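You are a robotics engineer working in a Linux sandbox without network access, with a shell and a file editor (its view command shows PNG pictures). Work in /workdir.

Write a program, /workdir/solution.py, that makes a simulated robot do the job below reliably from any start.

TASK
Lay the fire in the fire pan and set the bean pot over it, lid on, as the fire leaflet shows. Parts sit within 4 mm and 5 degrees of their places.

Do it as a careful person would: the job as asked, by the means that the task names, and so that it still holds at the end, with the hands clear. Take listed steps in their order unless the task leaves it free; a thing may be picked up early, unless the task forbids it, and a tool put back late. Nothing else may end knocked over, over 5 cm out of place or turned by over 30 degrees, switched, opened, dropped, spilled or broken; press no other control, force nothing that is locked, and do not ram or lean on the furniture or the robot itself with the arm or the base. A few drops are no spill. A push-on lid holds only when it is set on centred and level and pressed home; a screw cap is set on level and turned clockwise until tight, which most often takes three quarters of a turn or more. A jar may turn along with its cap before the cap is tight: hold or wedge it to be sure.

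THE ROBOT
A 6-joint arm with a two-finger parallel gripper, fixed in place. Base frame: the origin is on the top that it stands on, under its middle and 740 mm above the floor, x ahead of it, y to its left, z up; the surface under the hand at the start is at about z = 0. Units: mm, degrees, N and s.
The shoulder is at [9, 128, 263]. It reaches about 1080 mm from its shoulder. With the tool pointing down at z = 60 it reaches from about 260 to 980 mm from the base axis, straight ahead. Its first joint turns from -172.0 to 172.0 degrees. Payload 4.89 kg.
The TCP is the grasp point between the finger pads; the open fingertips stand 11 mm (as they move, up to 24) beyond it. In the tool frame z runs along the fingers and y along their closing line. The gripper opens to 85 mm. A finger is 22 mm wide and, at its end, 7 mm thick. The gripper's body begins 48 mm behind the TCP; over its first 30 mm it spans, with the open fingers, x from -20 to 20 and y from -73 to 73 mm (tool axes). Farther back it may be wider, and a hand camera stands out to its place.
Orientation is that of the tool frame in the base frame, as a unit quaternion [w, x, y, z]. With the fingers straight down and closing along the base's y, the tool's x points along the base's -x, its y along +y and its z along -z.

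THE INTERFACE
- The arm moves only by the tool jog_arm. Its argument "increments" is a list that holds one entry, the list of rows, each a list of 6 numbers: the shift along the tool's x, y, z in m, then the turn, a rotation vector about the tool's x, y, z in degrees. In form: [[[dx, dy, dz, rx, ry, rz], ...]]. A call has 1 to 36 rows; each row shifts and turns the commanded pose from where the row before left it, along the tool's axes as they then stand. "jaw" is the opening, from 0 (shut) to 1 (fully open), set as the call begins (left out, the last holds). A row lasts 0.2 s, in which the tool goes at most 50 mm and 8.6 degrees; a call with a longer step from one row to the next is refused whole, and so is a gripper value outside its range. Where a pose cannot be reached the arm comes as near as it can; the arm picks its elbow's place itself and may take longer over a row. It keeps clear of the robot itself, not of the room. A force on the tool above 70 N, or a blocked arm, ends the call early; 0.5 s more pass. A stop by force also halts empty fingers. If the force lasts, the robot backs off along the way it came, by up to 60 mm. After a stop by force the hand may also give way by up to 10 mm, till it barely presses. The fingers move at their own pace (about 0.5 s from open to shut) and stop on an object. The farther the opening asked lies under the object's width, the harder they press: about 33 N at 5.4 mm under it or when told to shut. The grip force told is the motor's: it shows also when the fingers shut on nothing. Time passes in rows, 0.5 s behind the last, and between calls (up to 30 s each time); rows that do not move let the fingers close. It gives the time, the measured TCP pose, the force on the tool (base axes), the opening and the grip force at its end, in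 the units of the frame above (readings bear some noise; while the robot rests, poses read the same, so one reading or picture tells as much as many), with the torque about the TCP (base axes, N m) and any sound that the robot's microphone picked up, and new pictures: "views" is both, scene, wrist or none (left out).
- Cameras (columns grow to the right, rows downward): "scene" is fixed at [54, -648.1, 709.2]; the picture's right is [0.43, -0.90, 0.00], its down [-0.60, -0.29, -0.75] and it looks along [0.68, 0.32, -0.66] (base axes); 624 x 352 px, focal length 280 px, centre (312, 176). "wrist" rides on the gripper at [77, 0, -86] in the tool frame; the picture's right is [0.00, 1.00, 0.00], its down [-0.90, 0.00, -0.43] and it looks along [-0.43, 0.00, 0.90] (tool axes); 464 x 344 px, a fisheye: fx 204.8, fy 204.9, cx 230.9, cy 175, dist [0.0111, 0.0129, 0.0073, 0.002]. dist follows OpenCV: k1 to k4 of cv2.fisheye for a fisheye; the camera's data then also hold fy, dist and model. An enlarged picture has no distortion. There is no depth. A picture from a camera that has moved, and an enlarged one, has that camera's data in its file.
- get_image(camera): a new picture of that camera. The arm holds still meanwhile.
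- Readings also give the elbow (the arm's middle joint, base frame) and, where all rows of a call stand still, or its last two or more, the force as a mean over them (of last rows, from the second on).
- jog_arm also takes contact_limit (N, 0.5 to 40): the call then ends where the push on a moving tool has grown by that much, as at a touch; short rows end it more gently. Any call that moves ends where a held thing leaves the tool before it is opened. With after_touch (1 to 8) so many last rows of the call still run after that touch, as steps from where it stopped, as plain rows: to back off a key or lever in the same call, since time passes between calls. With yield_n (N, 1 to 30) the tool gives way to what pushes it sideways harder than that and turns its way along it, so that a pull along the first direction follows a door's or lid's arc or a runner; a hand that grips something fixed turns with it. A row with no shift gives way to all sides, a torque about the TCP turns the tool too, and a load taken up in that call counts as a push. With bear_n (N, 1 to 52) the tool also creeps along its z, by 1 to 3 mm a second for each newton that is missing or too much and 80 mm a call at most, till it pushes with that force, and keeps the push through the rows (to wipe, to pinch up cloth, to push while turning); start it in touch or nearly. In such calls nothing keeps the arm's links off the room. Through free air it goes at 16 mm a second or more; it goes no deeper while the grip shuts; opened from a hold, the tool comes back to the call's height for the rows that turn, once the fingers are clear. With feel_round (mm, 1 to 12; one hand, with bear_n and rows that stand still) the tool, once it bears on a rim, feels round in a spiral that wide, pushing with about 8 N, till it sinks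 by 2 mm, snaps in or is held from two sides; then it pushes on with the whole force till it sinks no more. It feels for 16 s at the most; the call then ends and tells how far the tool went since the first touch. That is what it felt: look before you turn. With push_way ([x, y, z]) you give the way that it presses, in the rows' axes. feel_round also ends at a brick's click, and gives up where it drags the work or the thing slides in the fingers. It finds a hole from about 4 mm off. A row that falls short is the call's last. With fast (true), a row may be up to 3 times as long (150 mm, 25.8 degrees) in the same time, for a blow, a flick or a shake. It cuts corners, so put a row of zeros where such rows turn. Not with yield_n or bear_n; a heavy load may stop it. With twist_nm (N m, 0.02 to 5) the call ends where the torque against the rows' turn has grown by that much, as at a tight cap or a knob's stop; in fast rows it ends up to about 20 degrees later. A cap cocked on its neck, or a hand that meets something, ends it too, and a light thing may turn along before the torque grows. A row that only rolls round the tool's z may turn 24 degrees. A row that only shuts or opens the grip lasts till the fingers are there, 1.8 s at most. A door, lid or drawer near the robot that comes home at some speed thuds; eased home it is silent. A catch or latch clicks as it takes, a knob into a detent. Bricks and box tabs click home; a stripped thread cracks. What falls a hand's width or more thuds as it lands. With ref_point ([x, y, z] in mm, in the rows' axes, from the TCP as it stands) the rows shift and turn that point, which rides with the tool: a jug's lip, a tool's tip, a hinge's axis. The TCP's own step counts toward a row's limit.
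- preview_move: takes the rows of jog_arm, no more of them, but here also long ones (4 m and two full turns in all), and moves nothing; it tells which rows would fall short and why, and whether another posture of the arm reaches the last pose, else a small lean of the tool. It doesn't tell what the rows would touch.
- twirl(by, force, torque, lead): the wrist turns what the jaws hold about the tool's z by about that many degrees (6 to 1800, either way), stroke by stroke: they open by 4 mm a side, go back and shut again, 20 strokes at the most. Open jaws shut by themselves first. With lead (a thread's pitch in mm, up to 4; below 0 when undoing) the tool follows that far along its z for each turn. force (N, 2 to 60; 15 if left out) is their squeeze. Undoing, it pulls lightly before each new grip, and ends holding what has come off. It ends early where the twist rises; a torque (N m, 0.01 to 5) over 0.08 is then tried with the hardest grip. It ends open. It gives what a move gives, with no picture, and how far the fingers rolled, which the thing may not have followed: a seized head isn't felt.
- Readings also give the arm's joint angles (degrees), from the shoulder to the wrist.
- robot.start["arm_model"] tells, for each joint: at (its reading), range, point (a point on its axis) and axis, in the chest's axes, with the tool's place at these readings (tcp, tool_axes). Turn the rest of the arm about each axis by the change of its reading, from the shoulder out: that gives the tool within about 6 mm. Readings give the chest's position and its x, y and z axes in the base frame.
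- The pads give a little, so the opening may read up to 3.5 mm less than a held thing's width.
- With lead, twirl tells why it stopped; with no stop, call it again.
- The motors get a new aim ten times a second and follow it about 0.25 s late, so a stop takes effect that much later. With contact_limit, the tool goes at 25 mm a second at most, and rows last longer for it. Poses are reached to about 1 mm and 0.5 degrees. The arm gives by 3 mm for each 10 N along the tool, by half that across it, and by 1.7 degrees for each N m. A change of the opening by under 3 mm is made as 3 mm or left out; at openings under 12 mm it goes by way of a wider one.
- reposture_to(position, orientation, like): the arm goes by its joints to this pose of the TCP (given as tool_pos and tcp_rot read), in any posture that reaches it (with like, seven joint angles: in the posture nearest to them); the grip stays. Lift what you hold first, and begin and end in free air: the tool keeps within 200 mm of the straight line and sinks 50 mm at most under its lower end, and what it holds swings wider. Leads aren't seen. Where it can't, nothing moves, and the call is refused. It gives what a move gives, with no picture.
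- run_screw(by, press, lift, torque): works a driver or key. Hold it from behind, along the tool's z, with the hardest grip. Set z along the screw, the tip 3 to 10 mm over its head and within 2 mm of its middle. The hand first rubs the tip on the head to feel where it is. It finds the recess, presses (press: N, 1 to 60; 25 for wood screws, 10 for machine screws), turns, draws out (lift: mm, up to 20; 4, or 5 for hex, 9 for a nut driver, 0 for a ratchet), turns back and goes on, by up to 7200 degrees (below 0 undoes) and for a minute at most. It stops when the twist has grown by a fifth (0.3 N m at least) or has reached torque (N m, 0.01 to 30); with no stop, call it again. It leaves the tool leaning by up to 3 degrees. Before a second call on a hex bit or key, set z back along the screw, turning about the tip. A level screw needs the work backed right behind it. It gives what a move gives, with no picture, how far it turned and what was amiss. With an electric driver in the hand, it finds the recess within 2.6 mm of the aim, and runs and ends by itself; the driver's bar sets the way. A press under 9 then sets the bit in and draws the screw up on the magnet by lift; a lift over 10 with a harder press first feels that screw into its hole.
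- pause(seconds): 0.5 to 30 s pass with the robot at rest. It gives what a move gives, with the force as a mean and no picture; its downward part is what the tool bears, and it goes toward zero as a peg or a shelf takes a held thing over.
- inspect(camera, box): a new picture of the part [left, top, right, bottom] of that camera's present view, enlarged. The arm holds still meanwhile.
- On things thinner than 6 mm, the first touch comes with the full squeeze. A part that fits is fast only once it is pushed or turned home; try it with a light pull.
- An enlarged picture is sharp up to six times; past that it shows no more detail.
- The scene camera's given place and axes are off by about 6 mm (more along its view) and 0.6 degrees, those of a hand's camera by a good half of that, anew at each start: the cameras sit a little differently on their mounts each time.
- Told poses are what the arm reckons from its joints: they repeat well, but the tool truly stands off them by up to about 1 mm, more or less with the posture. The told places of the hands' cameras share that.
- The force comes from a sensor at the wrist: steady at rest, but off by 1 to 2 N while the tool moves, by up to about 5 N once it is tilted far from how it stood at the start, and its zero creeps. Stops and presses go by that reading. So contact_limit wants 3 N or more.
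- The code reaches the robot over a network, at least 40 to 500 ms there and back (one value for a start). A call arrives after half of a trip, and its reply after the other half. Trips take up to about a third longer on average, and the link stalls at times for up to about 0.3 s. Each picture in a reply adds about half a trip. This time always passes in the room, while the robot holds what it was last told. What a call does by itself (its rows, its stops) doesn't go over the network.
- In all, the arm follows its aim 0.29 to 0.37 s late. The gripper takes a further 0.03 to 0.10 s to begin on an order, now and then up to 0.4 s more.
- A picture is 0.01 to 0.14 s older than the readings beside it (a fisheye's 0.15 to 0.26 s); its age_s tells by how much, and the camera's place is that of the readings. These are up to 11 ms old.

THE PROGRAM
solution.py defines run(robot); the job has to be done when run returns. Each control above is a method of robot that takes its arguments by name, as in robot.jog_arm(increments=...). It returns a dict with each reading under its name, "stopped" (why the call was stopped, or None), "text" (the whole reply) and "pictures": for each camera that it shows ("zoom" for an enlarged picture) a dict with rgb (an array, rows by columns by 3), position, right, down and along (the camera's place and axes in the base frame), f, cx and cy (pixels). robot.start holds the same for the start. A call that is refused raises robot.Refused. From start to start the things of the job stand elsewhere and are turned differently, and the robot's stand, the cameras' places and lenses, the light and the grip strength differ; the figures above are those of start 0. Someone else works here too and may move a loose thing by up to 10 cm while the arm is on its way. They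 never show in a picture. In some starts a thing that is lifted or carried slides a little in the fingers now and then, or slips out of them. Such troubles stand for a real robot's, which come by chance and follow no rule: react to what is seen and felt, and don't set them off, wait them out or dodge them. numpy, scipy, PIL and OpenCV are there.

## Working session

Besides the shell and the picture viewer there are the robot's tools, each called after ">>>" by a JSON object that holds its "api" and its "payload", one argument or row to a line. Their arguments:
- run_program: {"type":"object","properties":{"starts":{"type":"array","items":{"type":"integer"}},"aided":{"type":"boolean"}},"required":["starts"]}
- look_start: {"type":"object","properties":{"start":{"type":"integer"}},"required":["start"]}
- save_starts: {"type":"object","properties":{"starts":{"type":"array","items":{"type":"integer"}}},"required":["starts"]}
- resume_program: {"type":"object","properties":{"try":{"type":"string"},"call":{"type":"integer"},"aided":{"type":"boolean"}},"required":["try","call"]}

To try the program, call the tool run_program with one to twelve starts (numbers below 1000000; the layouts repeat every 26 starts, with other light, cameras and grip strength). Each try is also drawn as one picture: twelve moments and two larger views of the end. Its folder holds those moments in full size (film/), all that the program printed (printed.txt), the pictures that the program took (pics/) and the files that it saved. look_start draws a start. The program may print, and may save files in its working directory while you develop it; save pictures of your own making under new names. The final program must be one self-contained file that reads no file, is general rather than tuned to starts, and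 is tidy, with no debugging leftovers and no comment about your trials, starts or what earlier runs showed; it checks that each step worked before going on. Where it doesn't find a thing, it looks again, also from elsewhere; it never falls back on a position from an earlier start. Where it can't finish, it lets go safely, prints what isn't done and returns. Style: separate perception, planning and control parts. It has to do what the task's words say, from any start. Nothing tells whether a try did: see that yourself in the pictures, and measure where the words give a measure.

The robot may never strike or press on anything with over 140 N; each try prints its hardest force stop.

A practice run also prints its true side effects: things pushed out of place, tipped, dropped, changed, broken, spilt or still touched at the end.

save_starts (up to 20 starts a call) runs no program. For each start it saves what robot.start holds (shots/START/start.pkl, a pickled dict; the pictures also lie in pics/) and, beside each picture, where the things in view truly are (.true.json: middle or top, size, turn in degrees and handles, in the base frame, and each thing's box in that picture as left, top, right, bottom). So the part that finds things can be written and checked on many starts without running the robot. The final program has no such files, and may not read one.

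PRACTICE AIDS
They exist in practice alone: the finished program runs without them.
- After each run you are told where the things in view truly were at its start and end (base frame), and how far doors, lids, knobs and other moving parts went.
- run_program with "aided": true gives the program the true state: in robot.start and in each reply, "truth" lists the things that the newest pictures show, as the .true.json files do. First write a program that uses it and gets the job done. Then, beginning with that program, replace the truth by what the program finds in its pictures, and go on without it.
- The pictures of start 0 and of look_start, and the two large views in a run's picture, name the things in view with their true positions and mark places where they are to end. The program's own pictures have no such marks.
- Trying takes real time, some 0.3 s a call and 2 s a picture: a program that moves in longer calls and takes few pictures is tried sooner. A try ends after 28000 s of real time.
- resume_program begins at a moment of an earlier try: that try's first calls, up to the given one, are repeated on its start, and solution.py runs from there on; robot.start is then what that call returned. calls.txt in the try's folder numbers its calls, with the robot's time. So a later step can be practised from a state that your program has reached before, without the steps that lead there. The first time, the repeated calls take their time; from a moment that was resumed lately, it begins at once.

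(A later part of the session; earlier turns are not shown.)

```bash
cd /workdir && wc -l src/*.py && cat src/10_geometry.py src/20_models.py
```

```text
  257 src/10_geometry.py
  121 src/20_models.py
  284 src/30_view.py
  148 src/35_find.py
  137 src/38_scene.py
  293 src/40_kin.py
   97 src/50_arm.py
  271 src/55_job.py
 1608 total
"""Lay the fire in the fire pan and set the bean pot over it, as the fire leaflet shows.

The file has five parts: geometry, models, perception, planning and control.
Lengths are in mm, angles in degrees, and poses are 4 x 4 matrices in the base frame.
"""
import itertools
from dataclasses import dataclass
from functools import cached_property, lru_cache

import cv2
import numpy as np
from scipy import ndimage
from scipy.spatial.transform import Rotation
from scipy.stats import qmc

# ======================================================================================
# Geometry
# ======================================================================================

X, Y, Z = np.eye(3)


def unit(v):
    return v / max(np.linalg.norm(v), 1e-12)


def wrap(angle, period=360.0):
    return (angle + period / 2) % period - period / 2


def shift(x=0.0, y=0.0, z=0.0):
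    pose = np.eye(4)
    pose[:3, 3] = x, y, z
    return pose


def turn(vector):
    """The pose that turns about `vector` by its length."""
    pose = np.eye(4)
    pose[:3, :3] = cv2.Rodrigues(np.radians(np.asarray(vector, float)))[0]
    return pose


def nudge(step):
    """The pose of a step given as a shift and a rotation vector."""
    return shift(*step[:3]) @ turn(step[3:])


def inverse(pose):
    result = np.eye(4)
    result[:3, :3] = pose[:3, :3].T
    result[:3, 3] = -pose[:3, :3].T @ pose[:3, 3]
    return result


def apply(pose, points):
    return np.asarray(points, float) @ pose[:3, :3].T + pose[:3, 3]


def rotation_vector(pose):
    return Rotation.from_matrix(pose[:3, :3]).as_rotvec(degrees=True)


def step_of(pose):
    """The shift and the rotation vector of a pose."""
    return np.r_[pose[:3, 3], rotation_vector(pose)]


def yaw_of(pose):
    return np.degrees(np.arctan2(pose[1, 0] - pose[0, 1], pose[0, 0] + pose[1, 1]))


def tilt_of(pose):
    return np.degrees(np.arccos(np.clip(pose[2, 2], -1, 1)))


def level(x, y, z, yaw=0.0):
    return shift(x, y, z) @ turn(Z * yaw)


def gap(a, b):
    """How far two poses lie apart, in mm and in degrees."""
    return np.linalg.norm(a[:3, 3] - b[:3, 3]), np.linalg.norm(rotation_vector(inverse(a) @ b))


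def _slab(start, direction, half):
    """Where rays enter and leave the slab from -half to half."""
    direction = np.where(abs(direction) < 1e-9, 1e-9, direction)
    a, b = (-half - start) / direction, (half - start) / direction
    return np.minimum(a, b), np.maximum(a, b)


def _samples(a, b, spacing):
    """Points spread from a to b, each with the line's direction; on short lines they lie closer."""
    a, b = np.asarray(a, float), np.asarray(b, float)
    count = max(1, round(np.sqrt(25 * np.linalg.norm(b - a)) / spacing))
    points = a + np.outer((np.arange(count) + 0.5) / count, b - a)
    return np.hstack([points, np.tile(unit(b - a), (count, 1))])


class Box:
    """A block of the given size about the middle of `pose`."""

    def __init__(self, pose, size, bevel=0.0, seen=True):
        self.pose, self.back = pose, inverse(pose)
        self.half, self.bevel, self.seen = np.asarray(size, float) / 2, bevel, seen

    def distance(self, points):
        excess = abs(apply(self.back, points)) - self.half
        return np.linalg.norm(np.maximum(excess, 0), axis=1) + np.minimum(excess.max(axis=1), 0)

    def hides(self, eye, points, slack):
        start = apply(self.back, eye)
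        enter, leave = _slab(start, apply(self.back, points) - start, self.half - self.bevel - slack)
        return (0 < enter.max(axis=1)) & (enter.max(axis=1) < np.minimum(leave.min(axis=1), 1))

    def edges(self, spacing):
        half, lines = self.half - self.bevel, []
        for axis, a, b in itertools.product(range(3), (-1, 1), (-1, 1)):
            middle, reach = np.roll([0, a, b], axis) * half, np.eye(3)[axis] * (half[axis] - 0.7)
            lines.append(_samples(*apply(self.pose, [middle - reach, middle + reach]), spacing))
        return np.vstack(lines)

    def silhouette(self, eye, spacing):
        return np.empty((0, 6))

    def surface(self, spacing):
        axes = [np.linspace(-h, h, int(np.ceil(2 * h / spacing)) + 1) for h in self.half]
        grid = np.stack(np.meshgrid(*axes), axis=-1).reshape(-1, 3)
        return apply(self.pose, grid[(abs(grid) > self.half - 1e-6).any(axis=1)])


class Round:
    """An upright cylinder, tube (with `bore`, a radius) or cone (with `top`, a radius)."""

    def __init__(self, low, high, radius, bore=0.0, top=None, at=(0.0, 0.0), seen=True):
        self.middle, self.half = np.array([*at, (low + high) / 2]), (high - low) / 2
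        self.radii, self.bore, self.seen = (radius, radius if top is None else top), bore, seen

    def distance(self, points):
        local = points - self.middle
        radial = np.hypot(local[:, 0], local[:, 1])
        wall = radial - np.interp(local[:, 2], [-self.half, self.half], self.radii)
        if self.bore:
            wall = np.maximum(wall, self.bore - radial)
        cap = abs(local[:, 2]) - self.half
        return np.hypot(np.maximum(wall, 0), np.maximum(cap, 0)) + np.minimum(np.maximum(wall, cap), 0)

    def hides(self, eye, points, slack):
        start, direction = eye - self.middle, points - eye
        square = np.maximum((direction[:, :2] ** 2).sum(axis=1), 1e-9)
        nearest = -direction[:, :2] @ start[:2] / square

        def within(radius):
            reach = nearest ** 2 - (start[:2] @ start[:2] - radius ** 2) / square
            reach = np.where(reach > 0, np.sqrt(abs(reach)), -1.0)
            return nearest - reach, nearest + reach

        low, high = _slab(start[2], direction[:, 2], self.half - slack)
        enter, leave = within(min(self.radii) - slack)
        enter, leave = np.maximum(np.maximum(enter, low), 0), np.minimum(np.minimum(leave, high), 1)
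        if not self.bore:
            return enter < leave
        free_from, free_to = within(self.bore + slack)
        return (enter < leave) & ((enter < free_from) | (leave > free_to))

    def _circle(self, radius, height, spacing):
        angle = np.linspace(0, 2 * np.pi, max(12, round(2 * np.pi * radius / spacing)), endpoint=False)
        cos, sin, zero = np.cos(angle), np.sin(angle), 0 * angle
        return np.c_[self.middle + np.c_[radius * cos, radius * sin, zero + height], -sin, cos, zero]

    def edges(self, spacing):
        rims = list(zip(self.radii, (-self.half, self.half))) + [(self.bore, -self.half), (self.bore, self.half)]
        return np.vstack([self._circle(radius, height, spacing) for radius, height in rims if radius > 2])

    def silhouette(self, eye, spacing):
        toward = (eye - self.middle)[:2]
        cos = np.mean(self.radii) / max(np.linalg.norm(toward), 1e-9)
        if cos >= 1:
            return np.empty((0, 6))
        lines = []
        for angle in np.arctan2(toward[1], toward[0]) + np.array([-1, 1]) * np.arccos(cos):
            out = np.array([np.cos(angle), np.sin(angle), 0])
            lines.append(_samples(self.middle + out * self.radii[0] - Z * self.half,
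                                  self.middle + out * self.radii[1] + Z * self.half, spacing))
        return np.vstack(lines)

    def surface(self, spacing):
        heights = np.linspace(-self.half, self.half, int(np.ceil(2 * self.half / spacing)) + 1)
        radii = np.interp(heights, [-self.half, self.half], self.radii)
        return np.vstack([self._circle(r, h, spacing)[:, :3] for r, h in zip(radii, heights)])


class Shape:
    """A rigid thing made of boxes and rounds, in its own frame."""

    def __init__(self, solids, spacing=3.0, grain=5.0):
        self.solids, self.spacing = solids, spacing
        self.points = np.vstack([solid.surface(grain) for solid in solids])
        self.low, self.high = self.points.min(axis=0), self.points.max(axis=0)
        self.radius = np.linalg.norm(self.points, axis=1).max()

    @cached_property
    def _edges(self):
        return self._exposed(lambda solid: solid.edges(self.spacing))

    def _exposed(self, lines_of):
        """Samples of the solids' lines, less those where two solids join."""
        kept = [np.empty((0, 6))]
        for solid in (solid for solid in self.solids if solid.seen):
            lines = lines_of(solid)
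            for other in (other for other in self.solids if other is not solid):
                lines = lines[other.distance(lines[:, :3]) > 0.45]
            kept.append(lines)
        return np.vstack(kept)

    def distance(self, points):
        return np.min([solid.distance(points) for solid in self.solids], axis=0)

    def hides(self, eye, points, slack):
        return np.any([solid.hides(eye, points, slack) for solid in self.solids], axis=0)

    def outline(self, eye):
        """Points on the edges that show from `eye`, each with its edge's direction."""
        lines = np.vstack([self._edges, self._exposed(lambda solid: solid.silhouette(eye, self.spacing))])
        return lines[~self.hides(eye, lines[:, :3], 0.12)]


@dataclass(eq=False)
class Thing:
    """A shape at a pose."""
    shape: Shape
    pose: np.ndarray

    @property
    def position(self):
        return self.pose[:3, 3]

    @property
    def points(self):
        return apply(self.pose, self.shape.points)

    def moved(self, change):
        return Thing(self.shape, change @ self.pose)

    def distance(self, points):
        return self.shape.distance(apply(inverse(self.pose), points))

    def nearest(self, points, enough):
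        """The least distance from the points to the thing, or `enough` if it is more."""
        local = apply(inverse(self.pose), points)
        local = local[((local > self.shape.low - enough) & (local < self.shape.high + enough)).all(axis=1)]
        return min(enough, self.shape.distance(local).min()) if len(local) else enough

    def hides(self, eye, points, slack=0.3):
        back = inverse(self.pose)
        return self.shape.hides(apply(back, eye), apply(back, points), slack)


# ======================================================================================
# Models: the parts, the leaflet's plan and the robot's own shape
# ======================================================================================

MAT_SIZE = np.array([838.0, 334.0, 12.0])
MAT_TOP = MAT_SIZE[2]
PAN_FLOOR, PAN_RIM, RIB_TOP, SOCKET_TOP = 4.0, 20.0, 10.5, 35.5
GRATE_HEIGHT, STARTER_SIDE, STICK_SIDE, STICK_LENGTH = 11.0, 30.0, 18.0, 125.0
COLLAR_TOP, LEG_LENGTH, HOLDER_HEIGHT = 110.0, 128.0, 20.0
RING_HEIGHT, REST_HEIGHT, POT_HEIGHT = 8.0, 9.0, 56.0
LID_PLUG, KNOB_LOW, KNOB_TOP = 7.0, 24.0, 38.0
STICK_OFFSET, STICK_LAYERS = 40.0, 4
CORNERS = [(83.0 * a, 83.0 * b) for a, b in ((1, 1), (-1, 1), (1, -1), (-1, -1))]
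QUARTERS = [turn(Z * angle) for angle in (0, 90, 180, 270)]


def slab(x, y, low, high, length, width, **options):
    return Box(shift(x, y, (low + high) / 2), (length, width, high - low), **options)


def four_times(box):
    return [Box(quarter @ box.pose, 2 * box.half, box.bevel, box.seen) for quarter in QUARTERS]


class Kind(Shape):
    """A sort of part. It looks the same after a turn of `period` about z (0: it is round),
    shows outlines from above at the heights `faces`, and may rest at the heights `stands` over the mat."""

    def __init__(self, name, colour, period, faces, solids, spacing=3.0, stands=(0.0,)):
        super().__init__(solids, spacing)
        self.name, self.colour, self.period, self.faces, self.stands = name, colour, period, faces, stands


MAT = Shape([slab(0, 0, 0, MAT_TOP, *MAT_SIZE[:2])], grain=50.0)
HOLDER = Shape([Round(0, HOLDER_HEIGHT, 12, bore=7)], 2.0)
SOCKET = Shape([Round(0, SOCKET_TOP - PAN_FLOOR, 10.4, bore=7.2)], 1.5)
RING_RESTS = Shape([slab(x, 0, 0, REST_HEIGHT, 8, 116) for x in (-29, 29)])
LEAFLET_SPACE = Shape([Box(turn(X * -30) @ shift(0, 30, 155), (700, 60, 310))], grain=50.0)
PEDESTAL = Shape([slab(0, -43, 64, 101, 302, 350), Round(101, 330, 78, at=(60, 0))], grain=50.0)
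UPPER_ARM = Shape([slab(0, 70, -66, 400, 132, 272)], grain=50.0)

PAN = Kind("pan", "iron", 90, [PAN_RIM], [
    slab(0, 0, 0, PAN_FLOOR, 204, 204, seen=False),
    *four_times(slab(0, 101.2, PAN_FLOOR, PAN_RIM, 180, 3)),
    *four_times(slab(0, 68.5, PAN_FLOOR, RIB_TOP, 50, 3.6)),
    *[Round(PAN_FLOOR, SOCKET_TOP, 10.4, bore=7.2, at=corner) for corner in CORNERS]])
GRATE = Kind("grate", "iron", 180, [GRATE_HEIGHT], [
    *[slab(0, y, 0, GRATE_HEIGHT, 130, 9) for y in (-60.5, 60.5)],
    *[slab(x, 0, 0, GRATE_HEIGHT, 9, 112) for x in (-60.5, -30.25, 0, 30.25, 60.5)],
    slab(0, 0, 0, GRATE_HEIGHT, 60, 32)])
STARTER = Kind("starter", "wood", 90, [STARTER_SIDE / 2], [Box(shift(), [STARTER_SIDE] * 3, bevel=0.4)], 2.0)
STICK = Kind("stick", "wood", 180, [STICK_SIDE / 2], [
    Box(shift(), (STICK_LENGTH, STICK_SIDE, STICK_SIDE), bevel=0.3)], 2.0)
LEG = Kind("leg", "steel", 0, [COLLAR_TOP], [
    Round(0, COLLAR_TOP - 4, 6), Round(COLLAR_TOP - 4, COLLAR_TOP, 10),
    Round(COLLAR_TOP, 121, 4), Round(121, LEG_LENGTH, 4, top=1.3)], 2.0)
LEG_IN_HOLDER = Kind("leg", "wood", 0, [HOLDER_HEIGHT, COLLAR_TOP], LEG.solids + HOLDER.solids, 2.0)
RING = Kind("ring", "iron", 90, [RING_HEIGHT], [
    Round(0, RING_HEIGHT, 50, bore=34),
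    *four_times(Box(turn(Z * 45) @ shift(78, 0, RING_HEIGHT / 2), (64, 12, RING_HEIGHT))),
    *[Round(0, RING_HEIGHT, 11.1, bore=5.4, at=corner) for corner in CORNERS]], stands=(REST_HEIGHT, 0.0))
POT = Kind("pot", "blue", 180, [POT_HEIGHT], [
    Round(5, POT_HEIGHT, 49, bore=46.7), Round(5, 36, 47, seen=False), Round(0, 5, 45, seen=False),
    *[slab(x, 0, 42, 50, 18, 28, bevel=0.9) for x in (-57, 57)]])
LID = Kind("lid", "blue", 0, [LID_PLUG + 2], [
    Round(LID_PLUG, LID_PLUG + 2, 50), Round(LID_PLUG + 2, 16, 49, top=6, seen=False),
    Round(0, LID_PLUG, 45, seen=False), Round(16, KNOB_LOW, 5, seen=False), Round(KNOB_LOW, KNOB_TOP - 1.5, 10.5)])


@dataclass(eq=False)
class Step:
    """One part of the leaflet's plan. Its place is given in the pan's frame, whose x runs along the mat."""
    name: str
    kind: Kind
    place: np.ndarray
    entry: float = 0.0      # how deep it goes into or over what holds it
    part: Thing = None      # the part, once it has been laid


def leaflet_steps():
    grate_top, ring_seat = PAN_FLOOR + GRATE_HEIGHT, PAN_FLOOR + COLLAR_TOP
    pot_seat = ring_seat + RING_HEIGHT
    return [Step("the grate", GRATE, shift(z=PAN_FLOOR), RIB_TOP - PAN_FLOOR),
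            Step("the fire starter", STARTER, shift(z=grate_top + STARTER_SIDE / 2)),
            *[Step(f"a stick of layer {layer + 1}", STICK,
                   turn(Z * 90 * layer) @ shift(0, side * STICK_OFFSET, grate_top + (layer + 0.5) * STICK_SIDE))
              for layer in range(STICK_LAYERS) for side in (1, -1)],
            *[Step("a leg", LEG, shift(*corner, PAN_FLOOR), SOCKET_TOP - PAN_FLOOR) for corner in CORNERS],
            Step("the pot ring", RING, shift(z=ring_seat), LEG_LENGTH - COLLAR_TOP),
            Step("the bean pot", POT, shift(z=pot_seat)),
            Step("the lid", LID, shift(z=pot_seat + POT_HEIGHT - LID_PLUG), LID_PLUG)]


PINCH_DEPTH = 15.0      # the middle of what the pads hold lies this far beyond the TCP


def finger_reach(opening):
    """How far the fingertips stand beyond the TCP; they swing on 57 mm links."""
    return np.sqrt(57.2 ** 2 - (opening / 2 - 5.7) ** 2) - 32.8


@lru_cache(maxsize=None)
def hand_shape(opening):
    """The gripper with its camera, in the tool frame."""
    def link(a, b, width):
        along = np.subtract(b, a)
        pose = shift(0, *np.add(a, b) / 2) @ turn(X * np.degrees(np.arctan2(along[1], along[0])))
        return Box(pose, (width, np.linalg.norm(along) + 10, 12))

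    tip, half = finger_reach(opening), opening / 2
    solids = [slab(0, 0, -105, -48, 40, 76), Round(-190, -105, 42),
              slab(-46, 0, -127, -86, 26, 40), slab(86, 0, -122, -76, 40, 40)]
    for side in (-1, 1):
        knuckle = (side * (half + 25.5), tip - 50.5)
        solids += [slab(0, side * (half + 3.3), tip - 37.5, tip, 22, 6.6),
                   slab(0, side * (half + 9.5), tip - 44, tip - 6, 15, 6),
                   link((side * (half + 7.5), tip - 44), (side * 13.2, -77), 36),
                   link(knuckle, (side * (55 + opening * 0.1), -63 - opening * 0.28), 28)]
    return Shape(solids, grain=6.0)
```

```bash
cd /workdir && cat src/30_view.py src/35_find.py
```

```text
# ======================================================================================
# Perception
# ======================================================================================

EDGE_CONTRAST = 0.035
SCATTER = 2 * qmc.Halton(6, scramble=False).random(1500) - 1
SCATTER[0] = 0


def sample(image, pixels):
    pixels = pixels.astype(np.float32)
    return cv2.remap(image, pixels[..., 0], pixels[..., 1], cv2.INTER_LINEAR, borderMode=cv2.BORDER_REPLICATE)


def doubled(directions):
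    """Unit vectors at twice the directions' angles, so that opposite directions agree."""
    angle = 2 * np.arctan2(directions[..., 1], directions[..., 0])
    return np.stack([np.cos(angle), np.sin(angle)], axis=-1).astype(np.float32)


def edge_field(tone):
    """The crests of a picture's edges: at each, its strength times its doubled direction."""
    down, right = np.gradient(tone, axis=(0, 1))
    xx, yy, xy = (right * right).sum(axis=2), (down * down).sum(axis=2), (right * down).sum(axis=2)
    slope, angle = np.sqrt(np.hypot(xx - yy, 2 * xy)), np.arctan2(2 * xy, xx - yy) / 2
    grid, across = np.dstack(np.indices(slope.shape)[::-1]), np.dstack([np.cos(angle), np.sin(angle)])
    crest = (slope >= sample(slope, grid + across)) & (slope > sample(slope, grid - across))
    return -doubled(across) * (crest * np.tanh(slope / (2 * EDGE_CONTRAST)))[..., None]


def spread_edges(edges, blur):
    return cv2.GaussianBlur(edges, (0, 0), blur) * np.float32(2.5 * blur)


class View:
    """A picture with its camera, and the hand as it stood when it was taken."""

    def __init__(self, picture, hand, mount=None):
        self.picture, self.hand = picture, hand
        self.mount = np.eye(4) if mount is None else mount
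        self.told = np.eye(4)
        self.told[:3] = np.column_stack([picture[key] for key in ("right", "down", "along", "position")])
        self.colour = np.log(cv2.GaussianBlur(picture["rgb"].astype(np.float32), (0, 0), 0.7) + 25)
        red, green, blue = np.moveaxis(self.colour, 2, 0)
        self.tone = np.dstack([(red + green + blue) / 3, red - green, green - blue])
        self._edges = {}

    @property
    def camera(self):
        return self.told @ self.mount

    @property
    def eye(self):
        return self.camera[:3, 3]

    @property
    def middle_ray(self):
        """The way that the picture's middle looks, in the camera's axes."""
        height, width = self.colour.shape[:2]
        return unit(np.array([width / 2 - self.picture["cx"], height / 2 - self.picture["cy"], self.picture["f"]]))

    def project(self, points):
        x, y, z = apply(inverse(self.camera), np.atleast_2d(points)).T
        if "dist" in self.picture:
            radius = np.maximum(np.hypot(x, y), 1e-9)
            angle = np.arctan2(radius, z)
            scale = angle * np.polyval([*self.picture["dist"][::-1], 1], angle ** 2) / radius
        else:
            scale = 1 / np.maximum(z, 1e-3)
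        return np.c_[x * scale, y * scale] * self.picture["f"] + (self.picture["cx"], self.picture["cy"])

    def shows(self, points, others=(), border=3):
        """Which points lie in the picture, not hidden by the hand or by `others`."""
        pixels = self.project(points)
        height, width = self.colour.shape[:2]
        shown = ((pixels > border) & (pixels < (width - 1 - border, height - 1 - border))).all(axis=1)
        shown[shown] = ~self.hand.hides(self.eye, points[shown], slack=-1.5)
        for other in others:
            if shown.any() and self._may_hide(other, points[shown]):
                shown[shown] = ~other.hides(self.eye, points[shown])
        return shown

    def _may_hide(self, other, points):
        rays = points - self.eye
        aside = np.cross(rays / np.linalg.norm(rays, axis=1, keepdims=True), other.position - self.eye)
        return np.linalg.norm(aside, axis=1).min() < other.shape.radius

    def edges(self, blur):
        """The picture's edges, spread over about `blur` pixels."""
        level_of_blur = max(0, round(2 * np.log2(blur)))
        if level_of_blur not in self._edges:
            if None not in self._edges:
                self._edges[None] = edge_field(self.tone)
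            self._edges[level_of_blur] = spread_edges(self._edges[None], 2 ** (level_of_blur / 2))
        return self._edges[level_of_blur]


@dataclass
class Matches:
    """Points on a model's edges and the picture's edges next to them."""
    view: View
    points: np.ndarray
    normals: np.ndarray
    scale: np.ndarray
    found: np.ndarray
    strength: np.ndarray

    def errors(self, pose):
        """The misfit across each edge in pixels, and its change with the point's place."""
        points = apply(pose, self.points)
        pixels = self.view.project(points)
        slope = np.column_stack([((self.view.project(points + axis * 0.1) - pixels) * self.normals).sum(axis=1) * 10
                                 for axis in (X, Y, Z)])
        return points, ((pixels - self.found) * self.normals).sum(axis=1), slope


def visible_outline(thing, view, others):
    """The thing's edge points that the view shows, their pixels, their run in pixels per mm, and the scale."""
    lines = thing.shape.outline(apply(inverse(thing.pose), view.eye))
    points = apply(thing.pose, lines[:, :3])
    pixels = view.project(points)
    along = view.project(apply(thing.pose, lines[:, :3] + lines[:, 3:])) - pixels
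    scale = view.picture["f"] / np.linalg.norm(points - view.eye, axis=1)
    keep = view.shows(points, others) & (np.linalg.norm(along, axis=1) > 0.25 * scale)
    return lines[keep, :3], pixels[keep], along[keep], scale[keep]


def match_edges(thing, view, others, reach):
    """Search across each visible edge of the thing, up to `reach` mm to either side."""
    points, pixels, along, scale = visible_outline(thing, view, others)
    if len(points) < 4:
        return None
    normals = along[:, ::-1] * (1, -1) / np.linalg.norm(along, axis=1, keepdims=True)
    spread = np.maximum(reach * scale, 1.5)
    steps = np.arange(-int(spread.max()) - 3, int(spread.max()) + 4)
    across = pixels[:, None] + steps[:, None] * normals[:, None]
    profile = np.mean([sample(view.tone, across + k * along[:, None]) for k in (-1, -0.5, 0, 0.5, 1)], axis=0)
    slope = np.linalg.norm(np.gradient(profile, axis=1), axis=2)
    left, middle, right = slope[:, :-2], slope[:, 1:-1], slope[:, 2:]
    merit = (middle >= left) * (middle > right) * np.tanh(middle / (3 * EDGE_CONTRAST))
    merit = merit * np.exp(-(steps[1:-1] / spread[:, None]) ** 2)
    best = np.arange(len(points)), merit.argmax(axis=1)
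    bend = np.minimum(left[best] - 2 * middle[best] + right[best], -1e-9)
    offset = steps[1:-1][best[1]] + np.clip((left[best] - right[best]) / (2 * bend), -0.5, 0.5)
    strength = np.clip(middle[best] / EDGE_CONTRAST - 0.25, 0, 1) * (merit[best] > 0)
    return Matches(view, points, normals, scale, pixels + offset[:, None] * normals, strength)


def search(thing, views, others, spread, frame=None):
    """Try many poses within `spread` along and about the axes of `frame`; keep the one that lies best on edges."""
    frame = shift(*thing.position) if frame is None else frame
    held, spread, best = inverse(frame) @ thing.pose, np.asarray(spread, float), np.zeros(6)
    order = np.argsort(np.argsort(-spread * np.repeat([1, np.radians(thing.shape.radius)], 3)))
    outlines = [(view, *visible_outline(thing, view, others)) for view in views]
    total = sum(len(outline[1]) for outline in outlines)
    some = slice(None, None, 1 + total // 250)
    for share, count, blur in ((1, 1500, 1.6), (0.3, 400, 1.0), (0.1, 150, 0.6)):
        steps = np.clip(best + SCATTER[:count, order] * spread * share, -1.2 * spread, 1.2 * spread)
        turns, merit = Rotation.from_rotvec(steps[:, 3:], degrees=True).as_matrix(), np.zeros(count)
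        for view, points, _, along, scale in (outline for outline in outlines if len(outline[1])):
            moved = apply(held, points[some]) @ turns.transpose(0, 2, 1) + steps[:, None, :3]
            pixels = view.project(apply(frame, moved.reshape(-1, 3))).reshape(count, -1, 2)
            merit += (sample(view.edges(blur * scale.mean()), pixels) * doubled(along[some])).sum(axis=(1, 2))
        best = steps[np.argmax(merit * (1 - 0.03 * ((steps / spread) ** 2).sum(axis=1)))]
    return Thing(thing.shape, frame @ nudge(best) @ held)


def _step_slopes(frame, points, slope):
    """The change of the misfits with a small step (shift and turn) of the points about `frame`."""
    local = slope @ frame[:3, :3]
    return np.hstack([local, np.radians(np.cross(apply(inverse(frame), points), local))])


def _weights(matches, errors, reach):
    """How much each match counts; the model itself is no truer than a fraction of a mm."""
    tolerance = np.maximum(0.4 * reach * matches.scale, 0.6)
    return matches.strength / (1 + (errors / tolerance) ** 2) ** 2 / (2.5 + 1.5 * matches.scale ** 2)


def support(thing, views, others, ends=False):
    """The share of the thing's visible edges that the pictures bear out, and their number.

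    With `ends`, only the edges at the two ends of its x count.
    """
    votes = [np.zeros(0)]
    for view in views:
        points, pixels, along, scale = visible_outline(thing, view, others)
        if len(pixels):
            edges = sample(view.edges(max(1.0, 0.8 * scale.mean())), pixels[None])[0]
            counted = abs(points[:, 0]) >= ends * (thing.shape.high[0] - 0.6)
            votes.append(np.clip(2 * (edges * doubled(along)).sum(axis=1), -0.5, 1)[counted])
    votes = np.concatenate(votes)
    return votes.sum() / (len(votes) + 5), len(votes)


def fit(thing, views, others, spread, reaches=(2.0, 1.5, 1.0), frame=None):
    """Move the thing until its edges lie on those in the pictures.

    `spread` tells how far it may shift along and turn about each axis of `frame`.
    """
    frame = shift(*thing.position) if frame is None else frame
    held, prior, total = inverse(frame) @ thing.pose, 1 / np.square(spread), np.zeros(6)
    thing = Thing(thing.shape, thing.pose)
    for reach in reaches:
        found = list(filter(None, (match_edges(thing, view, others, reach) for view in views)))
        for _ in range(3 if found else 0):
            normal, pull = np.diag(prior), -prior * total
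            for matches in found:
                points, errors, slope = matches.errors(thing.pose)
                slopes, weights = _step_slopes(frame, points, slope), _weights(matches, errors, reach)
                normal, pull = normal + slopes.T @ (slopes * weights[:, None]), pull - slopes.T @ (errors * weights)
            step = np.linalg.solve(normal, pull)
            total, frame = total + step, frame @ nudge(step)
            thing.pose = frame @ held
    return thing


def calibrate(thing, views):
    """Find how the hand's camera truly sits on its mount from a level thing seen from several sides."""
    mount, total = views[0].mount, np.zeros(12)
    prior = 1 / np.square([20, 20, 0.2, 0.05, 0.05, 10, 4, 4, 4, 0.5, 0.5, 0.5])
    seen = [fit(search(thing, [view], [], (12, 12, 12, 0.1, 0.1, 3)), [view], [], (5, 5, 5, 1, 1, 1)) for view in views]
    for reaches in ((30, 10, 3, 1.5), (1.5, 1.5, 1.5), (1, 1, 1), (1, 1, 1)):
        found = list(filter(None, (match_edges(each, view, [], reaches[-1]) for each, view in zip(seen, views))))
        for reach in reaches:
            normal, pull = np.diag(prior), -prior * total
            for matches in found:
                points, errors, slope = matches.errors(thing.pose)
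                slopes = np.hstack([_step_slopes(thing.pose, points, slope),
                                    -_step_slopes(matches.view.camera, points, slope)])
                weights = _weights(matches, errors, reach)
                normal, pull = normal + slopes.T @ (slopes * weights[:, None]), pull - slopes.T @ (errors * weights)
            step = np.linalg.solve(normal, pull)
            total, thing.pose, mount[:] = total + step, thing.pose @ nudge(step[:6]), mount @ nudge(step[6:])
        seen = [thing] * len(views)


class Chart:
    """A level grid of places about a frame, on which pictures are laid to be searched."""

    def __init__(self, frame, half_size, pitch):
        self.frame, self.pitch = frame, pitch
        self.xs, self.ys = (np.arange(-half, half + pitch / 2, pitch) for half in half_size)

    def points(self, height):
        x, y = np.meshgrid(self.xs, self.ys)
        return apply(self.frame, np.c_[x.ravel(), y.ravel(), 0 * x.ravel()]) * (1, 1, 0) + Z * height

    def lay(self, view, image, height):
        """The picture as it falls on the plane at `height`, and where it covers that plane."""
        points, size = self.points(height), (len(self.ys), len(self.xs))
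        pixels = view.project(points).reshape(*size, 2)
        blur = 0.4 * np.median(np.linalg.norm(np.diff(pixels, axis=1), axis=2))
        if blur > 0.6:
            image = cv2.GaussianBlur(image, (0, 0), min(blur, 4))
        coarse = view.shows(points.reshape(*size, 3)[::4, ::4].reshape(-1, 3)).reshape(pixels[::4, ::4].shape[:2])
        covered = ndimage.binary_erosion(coarse, border_value=1).repeat(4, axis=0).repeat(4, axis=1)
        return sample(image, pixels), covered[:size[0], :size[1]]

    def pose(self, row, column, yaw, height):
        x, y, _ = apply(self.frame, (self.xs[column], self.ys[row], 0))
        return level(x, y, height, yaw_of(self.frame) + yaw)


def find_mat(views):
    """The green mat, from whichever pictures show it; None if they don't."""
    chart = Chart(shift(500), (800, 1100), 8.0)
    votes, looks = 0.0, 0.1
    for view in views:
        red, green, blue = np.moveaxis(view.colour, 2, 0)
        laid, covered = chart.lay(view, np.minimum(green - 0.6 * red - 0.4 * blue, green - blue + 0.08), MAT_TOP)
        votes, looks = votes + covered * np.clip((laid - 0.02) / 0.05, -0.3, 1), looks + covered
    votes = (votes / looks).astype(np.float32)
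    x, y = np.meshgrid(*[np.arange(-60, 61) * chart.pitch] * 2)
    best = (0.25, None)
    for yaw in range(-90, 90, 2):
        inside = MAT.distance(apply(turn(Z * -yaw), np.c_[x.ravel(), y.ravel(), 0 * x.ravel()] + Z * 6)).reshape(x.shape)
        kernel = ((inside < 0) - 1.0 * ((inside >= 0) & (inside < 40))) / (inside < 0).sum()
        score = cv2.filter2D(votes, -1, kernel.astype(np.float32), borderType=cv2.BORDER_CONSTANT)
        if score.max() > best[0]:
            best = score.max(), Thing(MAT, chart.pose(*np.unravel_index(score.argmax(), score.shape), yaw, 0))
    return best[1]


SEARCH_MARGIN = 150.0
COLOUR_CUES = {"wood": (1.0, 1.0, 1.0), "iron": (-0.5, 0.0, -3.0), "blue": (0.0, -0.5, -2.0), "steel": (0.0, 0.0, 0.0)}


@lru_cache(maxsize=None)
def _stencils(kind, face, pitch):
    """For each turn of a part: its outline from above as an edge field, and its face against its surround."""
    lines = kind.outline(Z * 1e4)
    lines = lines[(abs(lines[:, 2] - face) < 17) & (abs(lines[:, 5]) < 0.5)]
    half = int(np.hypot(*lines[:, :2].T).max() / pitch) + 6
    grid = np.dstack([*np.meshgrid(*[np.arange(-half, half + 1) * pitch] * 2), np.zeros((2 * half + 1,) * 2)])
    stencils = []
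    for yaw in np.arange(0, kind.period or 1, 90 / np.ceil(half * pitch / 4)):
        spin = turn(Z * yaw)
        column, row = (np.round(apply(spin, lines[:, :3])[:, :2] / pitch).astype(int) + half).T
        outline = np.zeros((*grid.shape[:2], 2), np.float32)
        np.add.at(outline, (row, column), doubled(apply(spin, lines[:, 3:])) / len(lines))
        places = apply(inverse(spin), grid.reshape(-1, 3))
        depth = np.min([kind.distance(places + Z * (face - down)) for down in (1, 9)], axis=0)
        inside, around = depth < 0, (depth > 3) & (depth < 12)
        stencils.append((yaw, outline, (inside / inside.sum() - around / around.sum()).reshape(grid.shape[:2])))
    return stencils


def propose(kind, face, view, chart, count):
    """The likeliest places of a part in one picture, as (score, pose), best first."""
    height = MAT_TOP + kind.stands[0] - kind.low[2]
    tone, covered = chart.lay(view, view.tone, height + face)
    edges = spread_edges(edge_field(tone) * covered[..., None], 1.2)
    cue, stencils, scores = tone @ np.float32(COLOUR_CUES[kind.colour]), _stencils(kind, face, chart.pitch), []
    for _, outline, patch in stencils:
        score = sum(cv2.filter2D(edges[..., i], -1, outline[..., i], borderType=cv2.BORDER_CONSTANT) for i in (0, 1))
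        scores.append((score + 0.3 * np.tanh(cv2.filter2D(cue, -1, patch.astype(np.float32)) / 0.3)) * covered)
    best, turns = np.max(scores, axis=0), np.argmax(scores, axis=0)
    peaks = np.argwhere((best == ndimage.maximum_filter(best, 9)) & (best > 0.22))
    peaks = sorted(map(tuple, peaks), key=lambda peak: -best[peak])[:count]
    return [(best[peak], chart.pose(*peak, stencils[turns[peak]][0], height)) for peak in peaks]


def has_colour(kind, thing, views, others):
    """Whether the upper faces of the thing have its kind's colour."""
    points = kind.points[abs(kind.points[:, 2] - kind.faces[0] + 3) < 6]
    points = apply(thing.pose, points - Z * 0.2)
    tones = [sample(view.tone, view.project(points)[None])[0][view.shows(points, others)] for view in views]
    tones = np.vstack(tones)
    if len(tones) < 5:
        return False
    _, red, blue = np.median(tones, axis=0) * (1, 1, -1)
    return {"wood": red - blue > 0.08, "blue": blue - red > 0.15, "iron": 0 < blue < 0.25, "steel": True}[kind.colour]


def stances(kind, pose, mat):
    """The ways that a part may rest at a place: on the mat, beside it, or tipped over its edge."""
    low, (x, y, _), yaw = kind.low[2], pose[:3, 3], yaw_of(pose)
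    on_mat = [level(x, y, MAT_TOP + stand - low, yaw) for stand in kind.stands]
    foot = apply(inverse(mat.pose) @ on_mat[0], kind.points[kind.points[:, 2] < low + 1])
    outside = (abs(foot[:, :2]) - MAT_SIZE[:2] / 2).max(axis=1)
    middle = abs(foot[:, :2].mean(axis=0)) - MAT_SIZE[:2] / 2
    if middle.max() < -25 or kind is LEG_IN_HOLDER:
        return on_mat
    beside = level(x, y, -low, yaw)
    if outside.min() > 8:
        return [beside]
    outward = mat.pose[:3, middle.argmax()] * np.sign(foot[:, middle.argmax()].mean())
    tipped = []
    for down in (outward, *(axis * np.sign(axis @ outward) for axis in on_mat[0][:3, :2].T if kind.period)):
        length = np.ptp(foot @ mat.pose[:3, :3].T @ down)
        angle = min(23.0, np.degrees(MAT_TOP / (0.55 * length)))
        tipped.append(shift(x, y, MAT_TOP - 2 - low) @ turn(np.cross(Z, down) * angle) @ turn(Z * yaw))
    return [*on_mat, beside, *tipped]


def unrest(thing, mat):
    """By how many mm a thing beside or over the mat's edge would sink into what bears it, or hover over it."""
    over_mat, over_table = mat.distance(thing.points).min(), thing.points[:, 2].min()
    if tilt_of(thing.pose) > 4:
        return max(abs(over_mat), abs(over_table))
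    return max(-over_mat, -over_table, 0)


def merit(thing, views, others):
    """How well the pictures bear out a pose. A stick could slide along its long edges, so its ends count extra."""
    share, count = support(thing, views, others)
    if thing.shape is STICK:
        share = 0.7 * share + 0.3 * support(thing, views, others, ends=True)[0]
    return share * (count >= 20)


def settle(kind, pose, views, others, reach, known=False):
    """The pose near `pose` that the pictures bear out best, with its merit. A `known` pose is given up less easily."""
    spin = np.degrees(reach / kind.radius) if kind.period else 0.01
    tipped = tilt_of(pose) > 4
    rise, lean = (4.0, np.array([5.0, 3.0])) if tipped else (1.2, np.array([0.2, 0.2]))
    frame, guess = level(*pose[:3, 3], yaw_of(pose)), Thing(kind, pose)
    tries = []
    for start in [guess] * known + [search(guess, views, others, (reach, reach, rise, *lean, min(spin, 15)), frame)]:
        frame[:3, 3] = start.position
        thing = fit(start, views, others, (3, 3, rise / 2, *lean, min(spin, 5)), frame=frame)
        tries.append((thing, merit(thing, views, others) - 0.02 * len(tries)))
    thing, share = max(tries, key=lambda pair: pair[1])
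    return (thing if tipped else Thing(kind, level(*thing.position[:2], pose[2, 3], yaw_of(thing.pose)))), share


def locate(kind, pose, views, others, mat):
    """Check a proposed place, in each way that the part may rest there."""
    views = [view for view in views if view.shows(apply(pose, kind.points[::9]), others).mean() > 0.3]
    views = sorted(views, key=lambda view: np.linalg.norm(view.eye - pose[:3, 3]))[:3]
    tries = [settle(kind, stance, views, others, 8.0) for stance in stances(kind, pose, mat)] if views else []
    tries = [(thing, share - 0.04 * max(0, unrest(thing, mat) - 2) - 0.03 * (tilt_of(thing.pose) > 4))
             for thing, share in tries]
    thing, share = max(tries, key=lambda pair: pair[1], default=(None, 0))
    return (thing, share) if share > 0 and has_colour(kind, thing, views, others) else (None, 0)


def overlap(a, b):
    """Whether two things would take up the same space."""
    if np.linalg.norm(a.position - b.position) > a.shape.radius + b.shape.radius:
        return False
    return (b.distance(a.points) < 1).mean() > 0.12 or (a.distance(b.points) < 1).mean() > 0.12


def detect(kind, count, views, others, mat, least=0.5):
    """Up to `count` parts of a kind in the pictures, apart from the things that are known; the surest first."""
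    proposals = []
    for view in views:
        x, y, _ = apply(view.camera, view.middle_ray * view.eye[2] / -(view.camera[2, :3] @ view.middle_ray))
        chart = Chart(level(x, y, 0, yaw_of(mat.pose)), [min(0.9 * view.eye[2], 330)] * 2, 2.5)
        for face in kind.faces:
            proposals += propose(kind, face, view, chart, 6 + 3 * count)
    proposals = [(score, pose) for score, pose in proposals if mat.distance(pose[None, :3, 3])[0] < SEARCH_MARGIN]
    found, tried = [], []
    for score, pose in sorted(proposals, key=lambda proposal: -proposal[0]):
        guess, sure = Thing(kind, pose), [thing for thing, share in found if share > 0.6]
        if len(sure) >= count or len(tried) >= 10 + 7 * count:
            break
        if any(gap(pose, other)[0] < 5 for other in tried) or any(overlap(guess, other) for other in [*others, *sure]):
            continue
        tried.append(pose)
        thing, share = locate(kind, pose, views, others, mat)
        if share > least:
            found.append((thing, share))
    kept = []
    for thing, share in sorted(found, key=lambda pair: -pair[1]):
        if not any(overlap(thing, other) for other in [*others, *(pair[0] for pair in kept)]):
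            kept.append((thing, share))
    return kept
```

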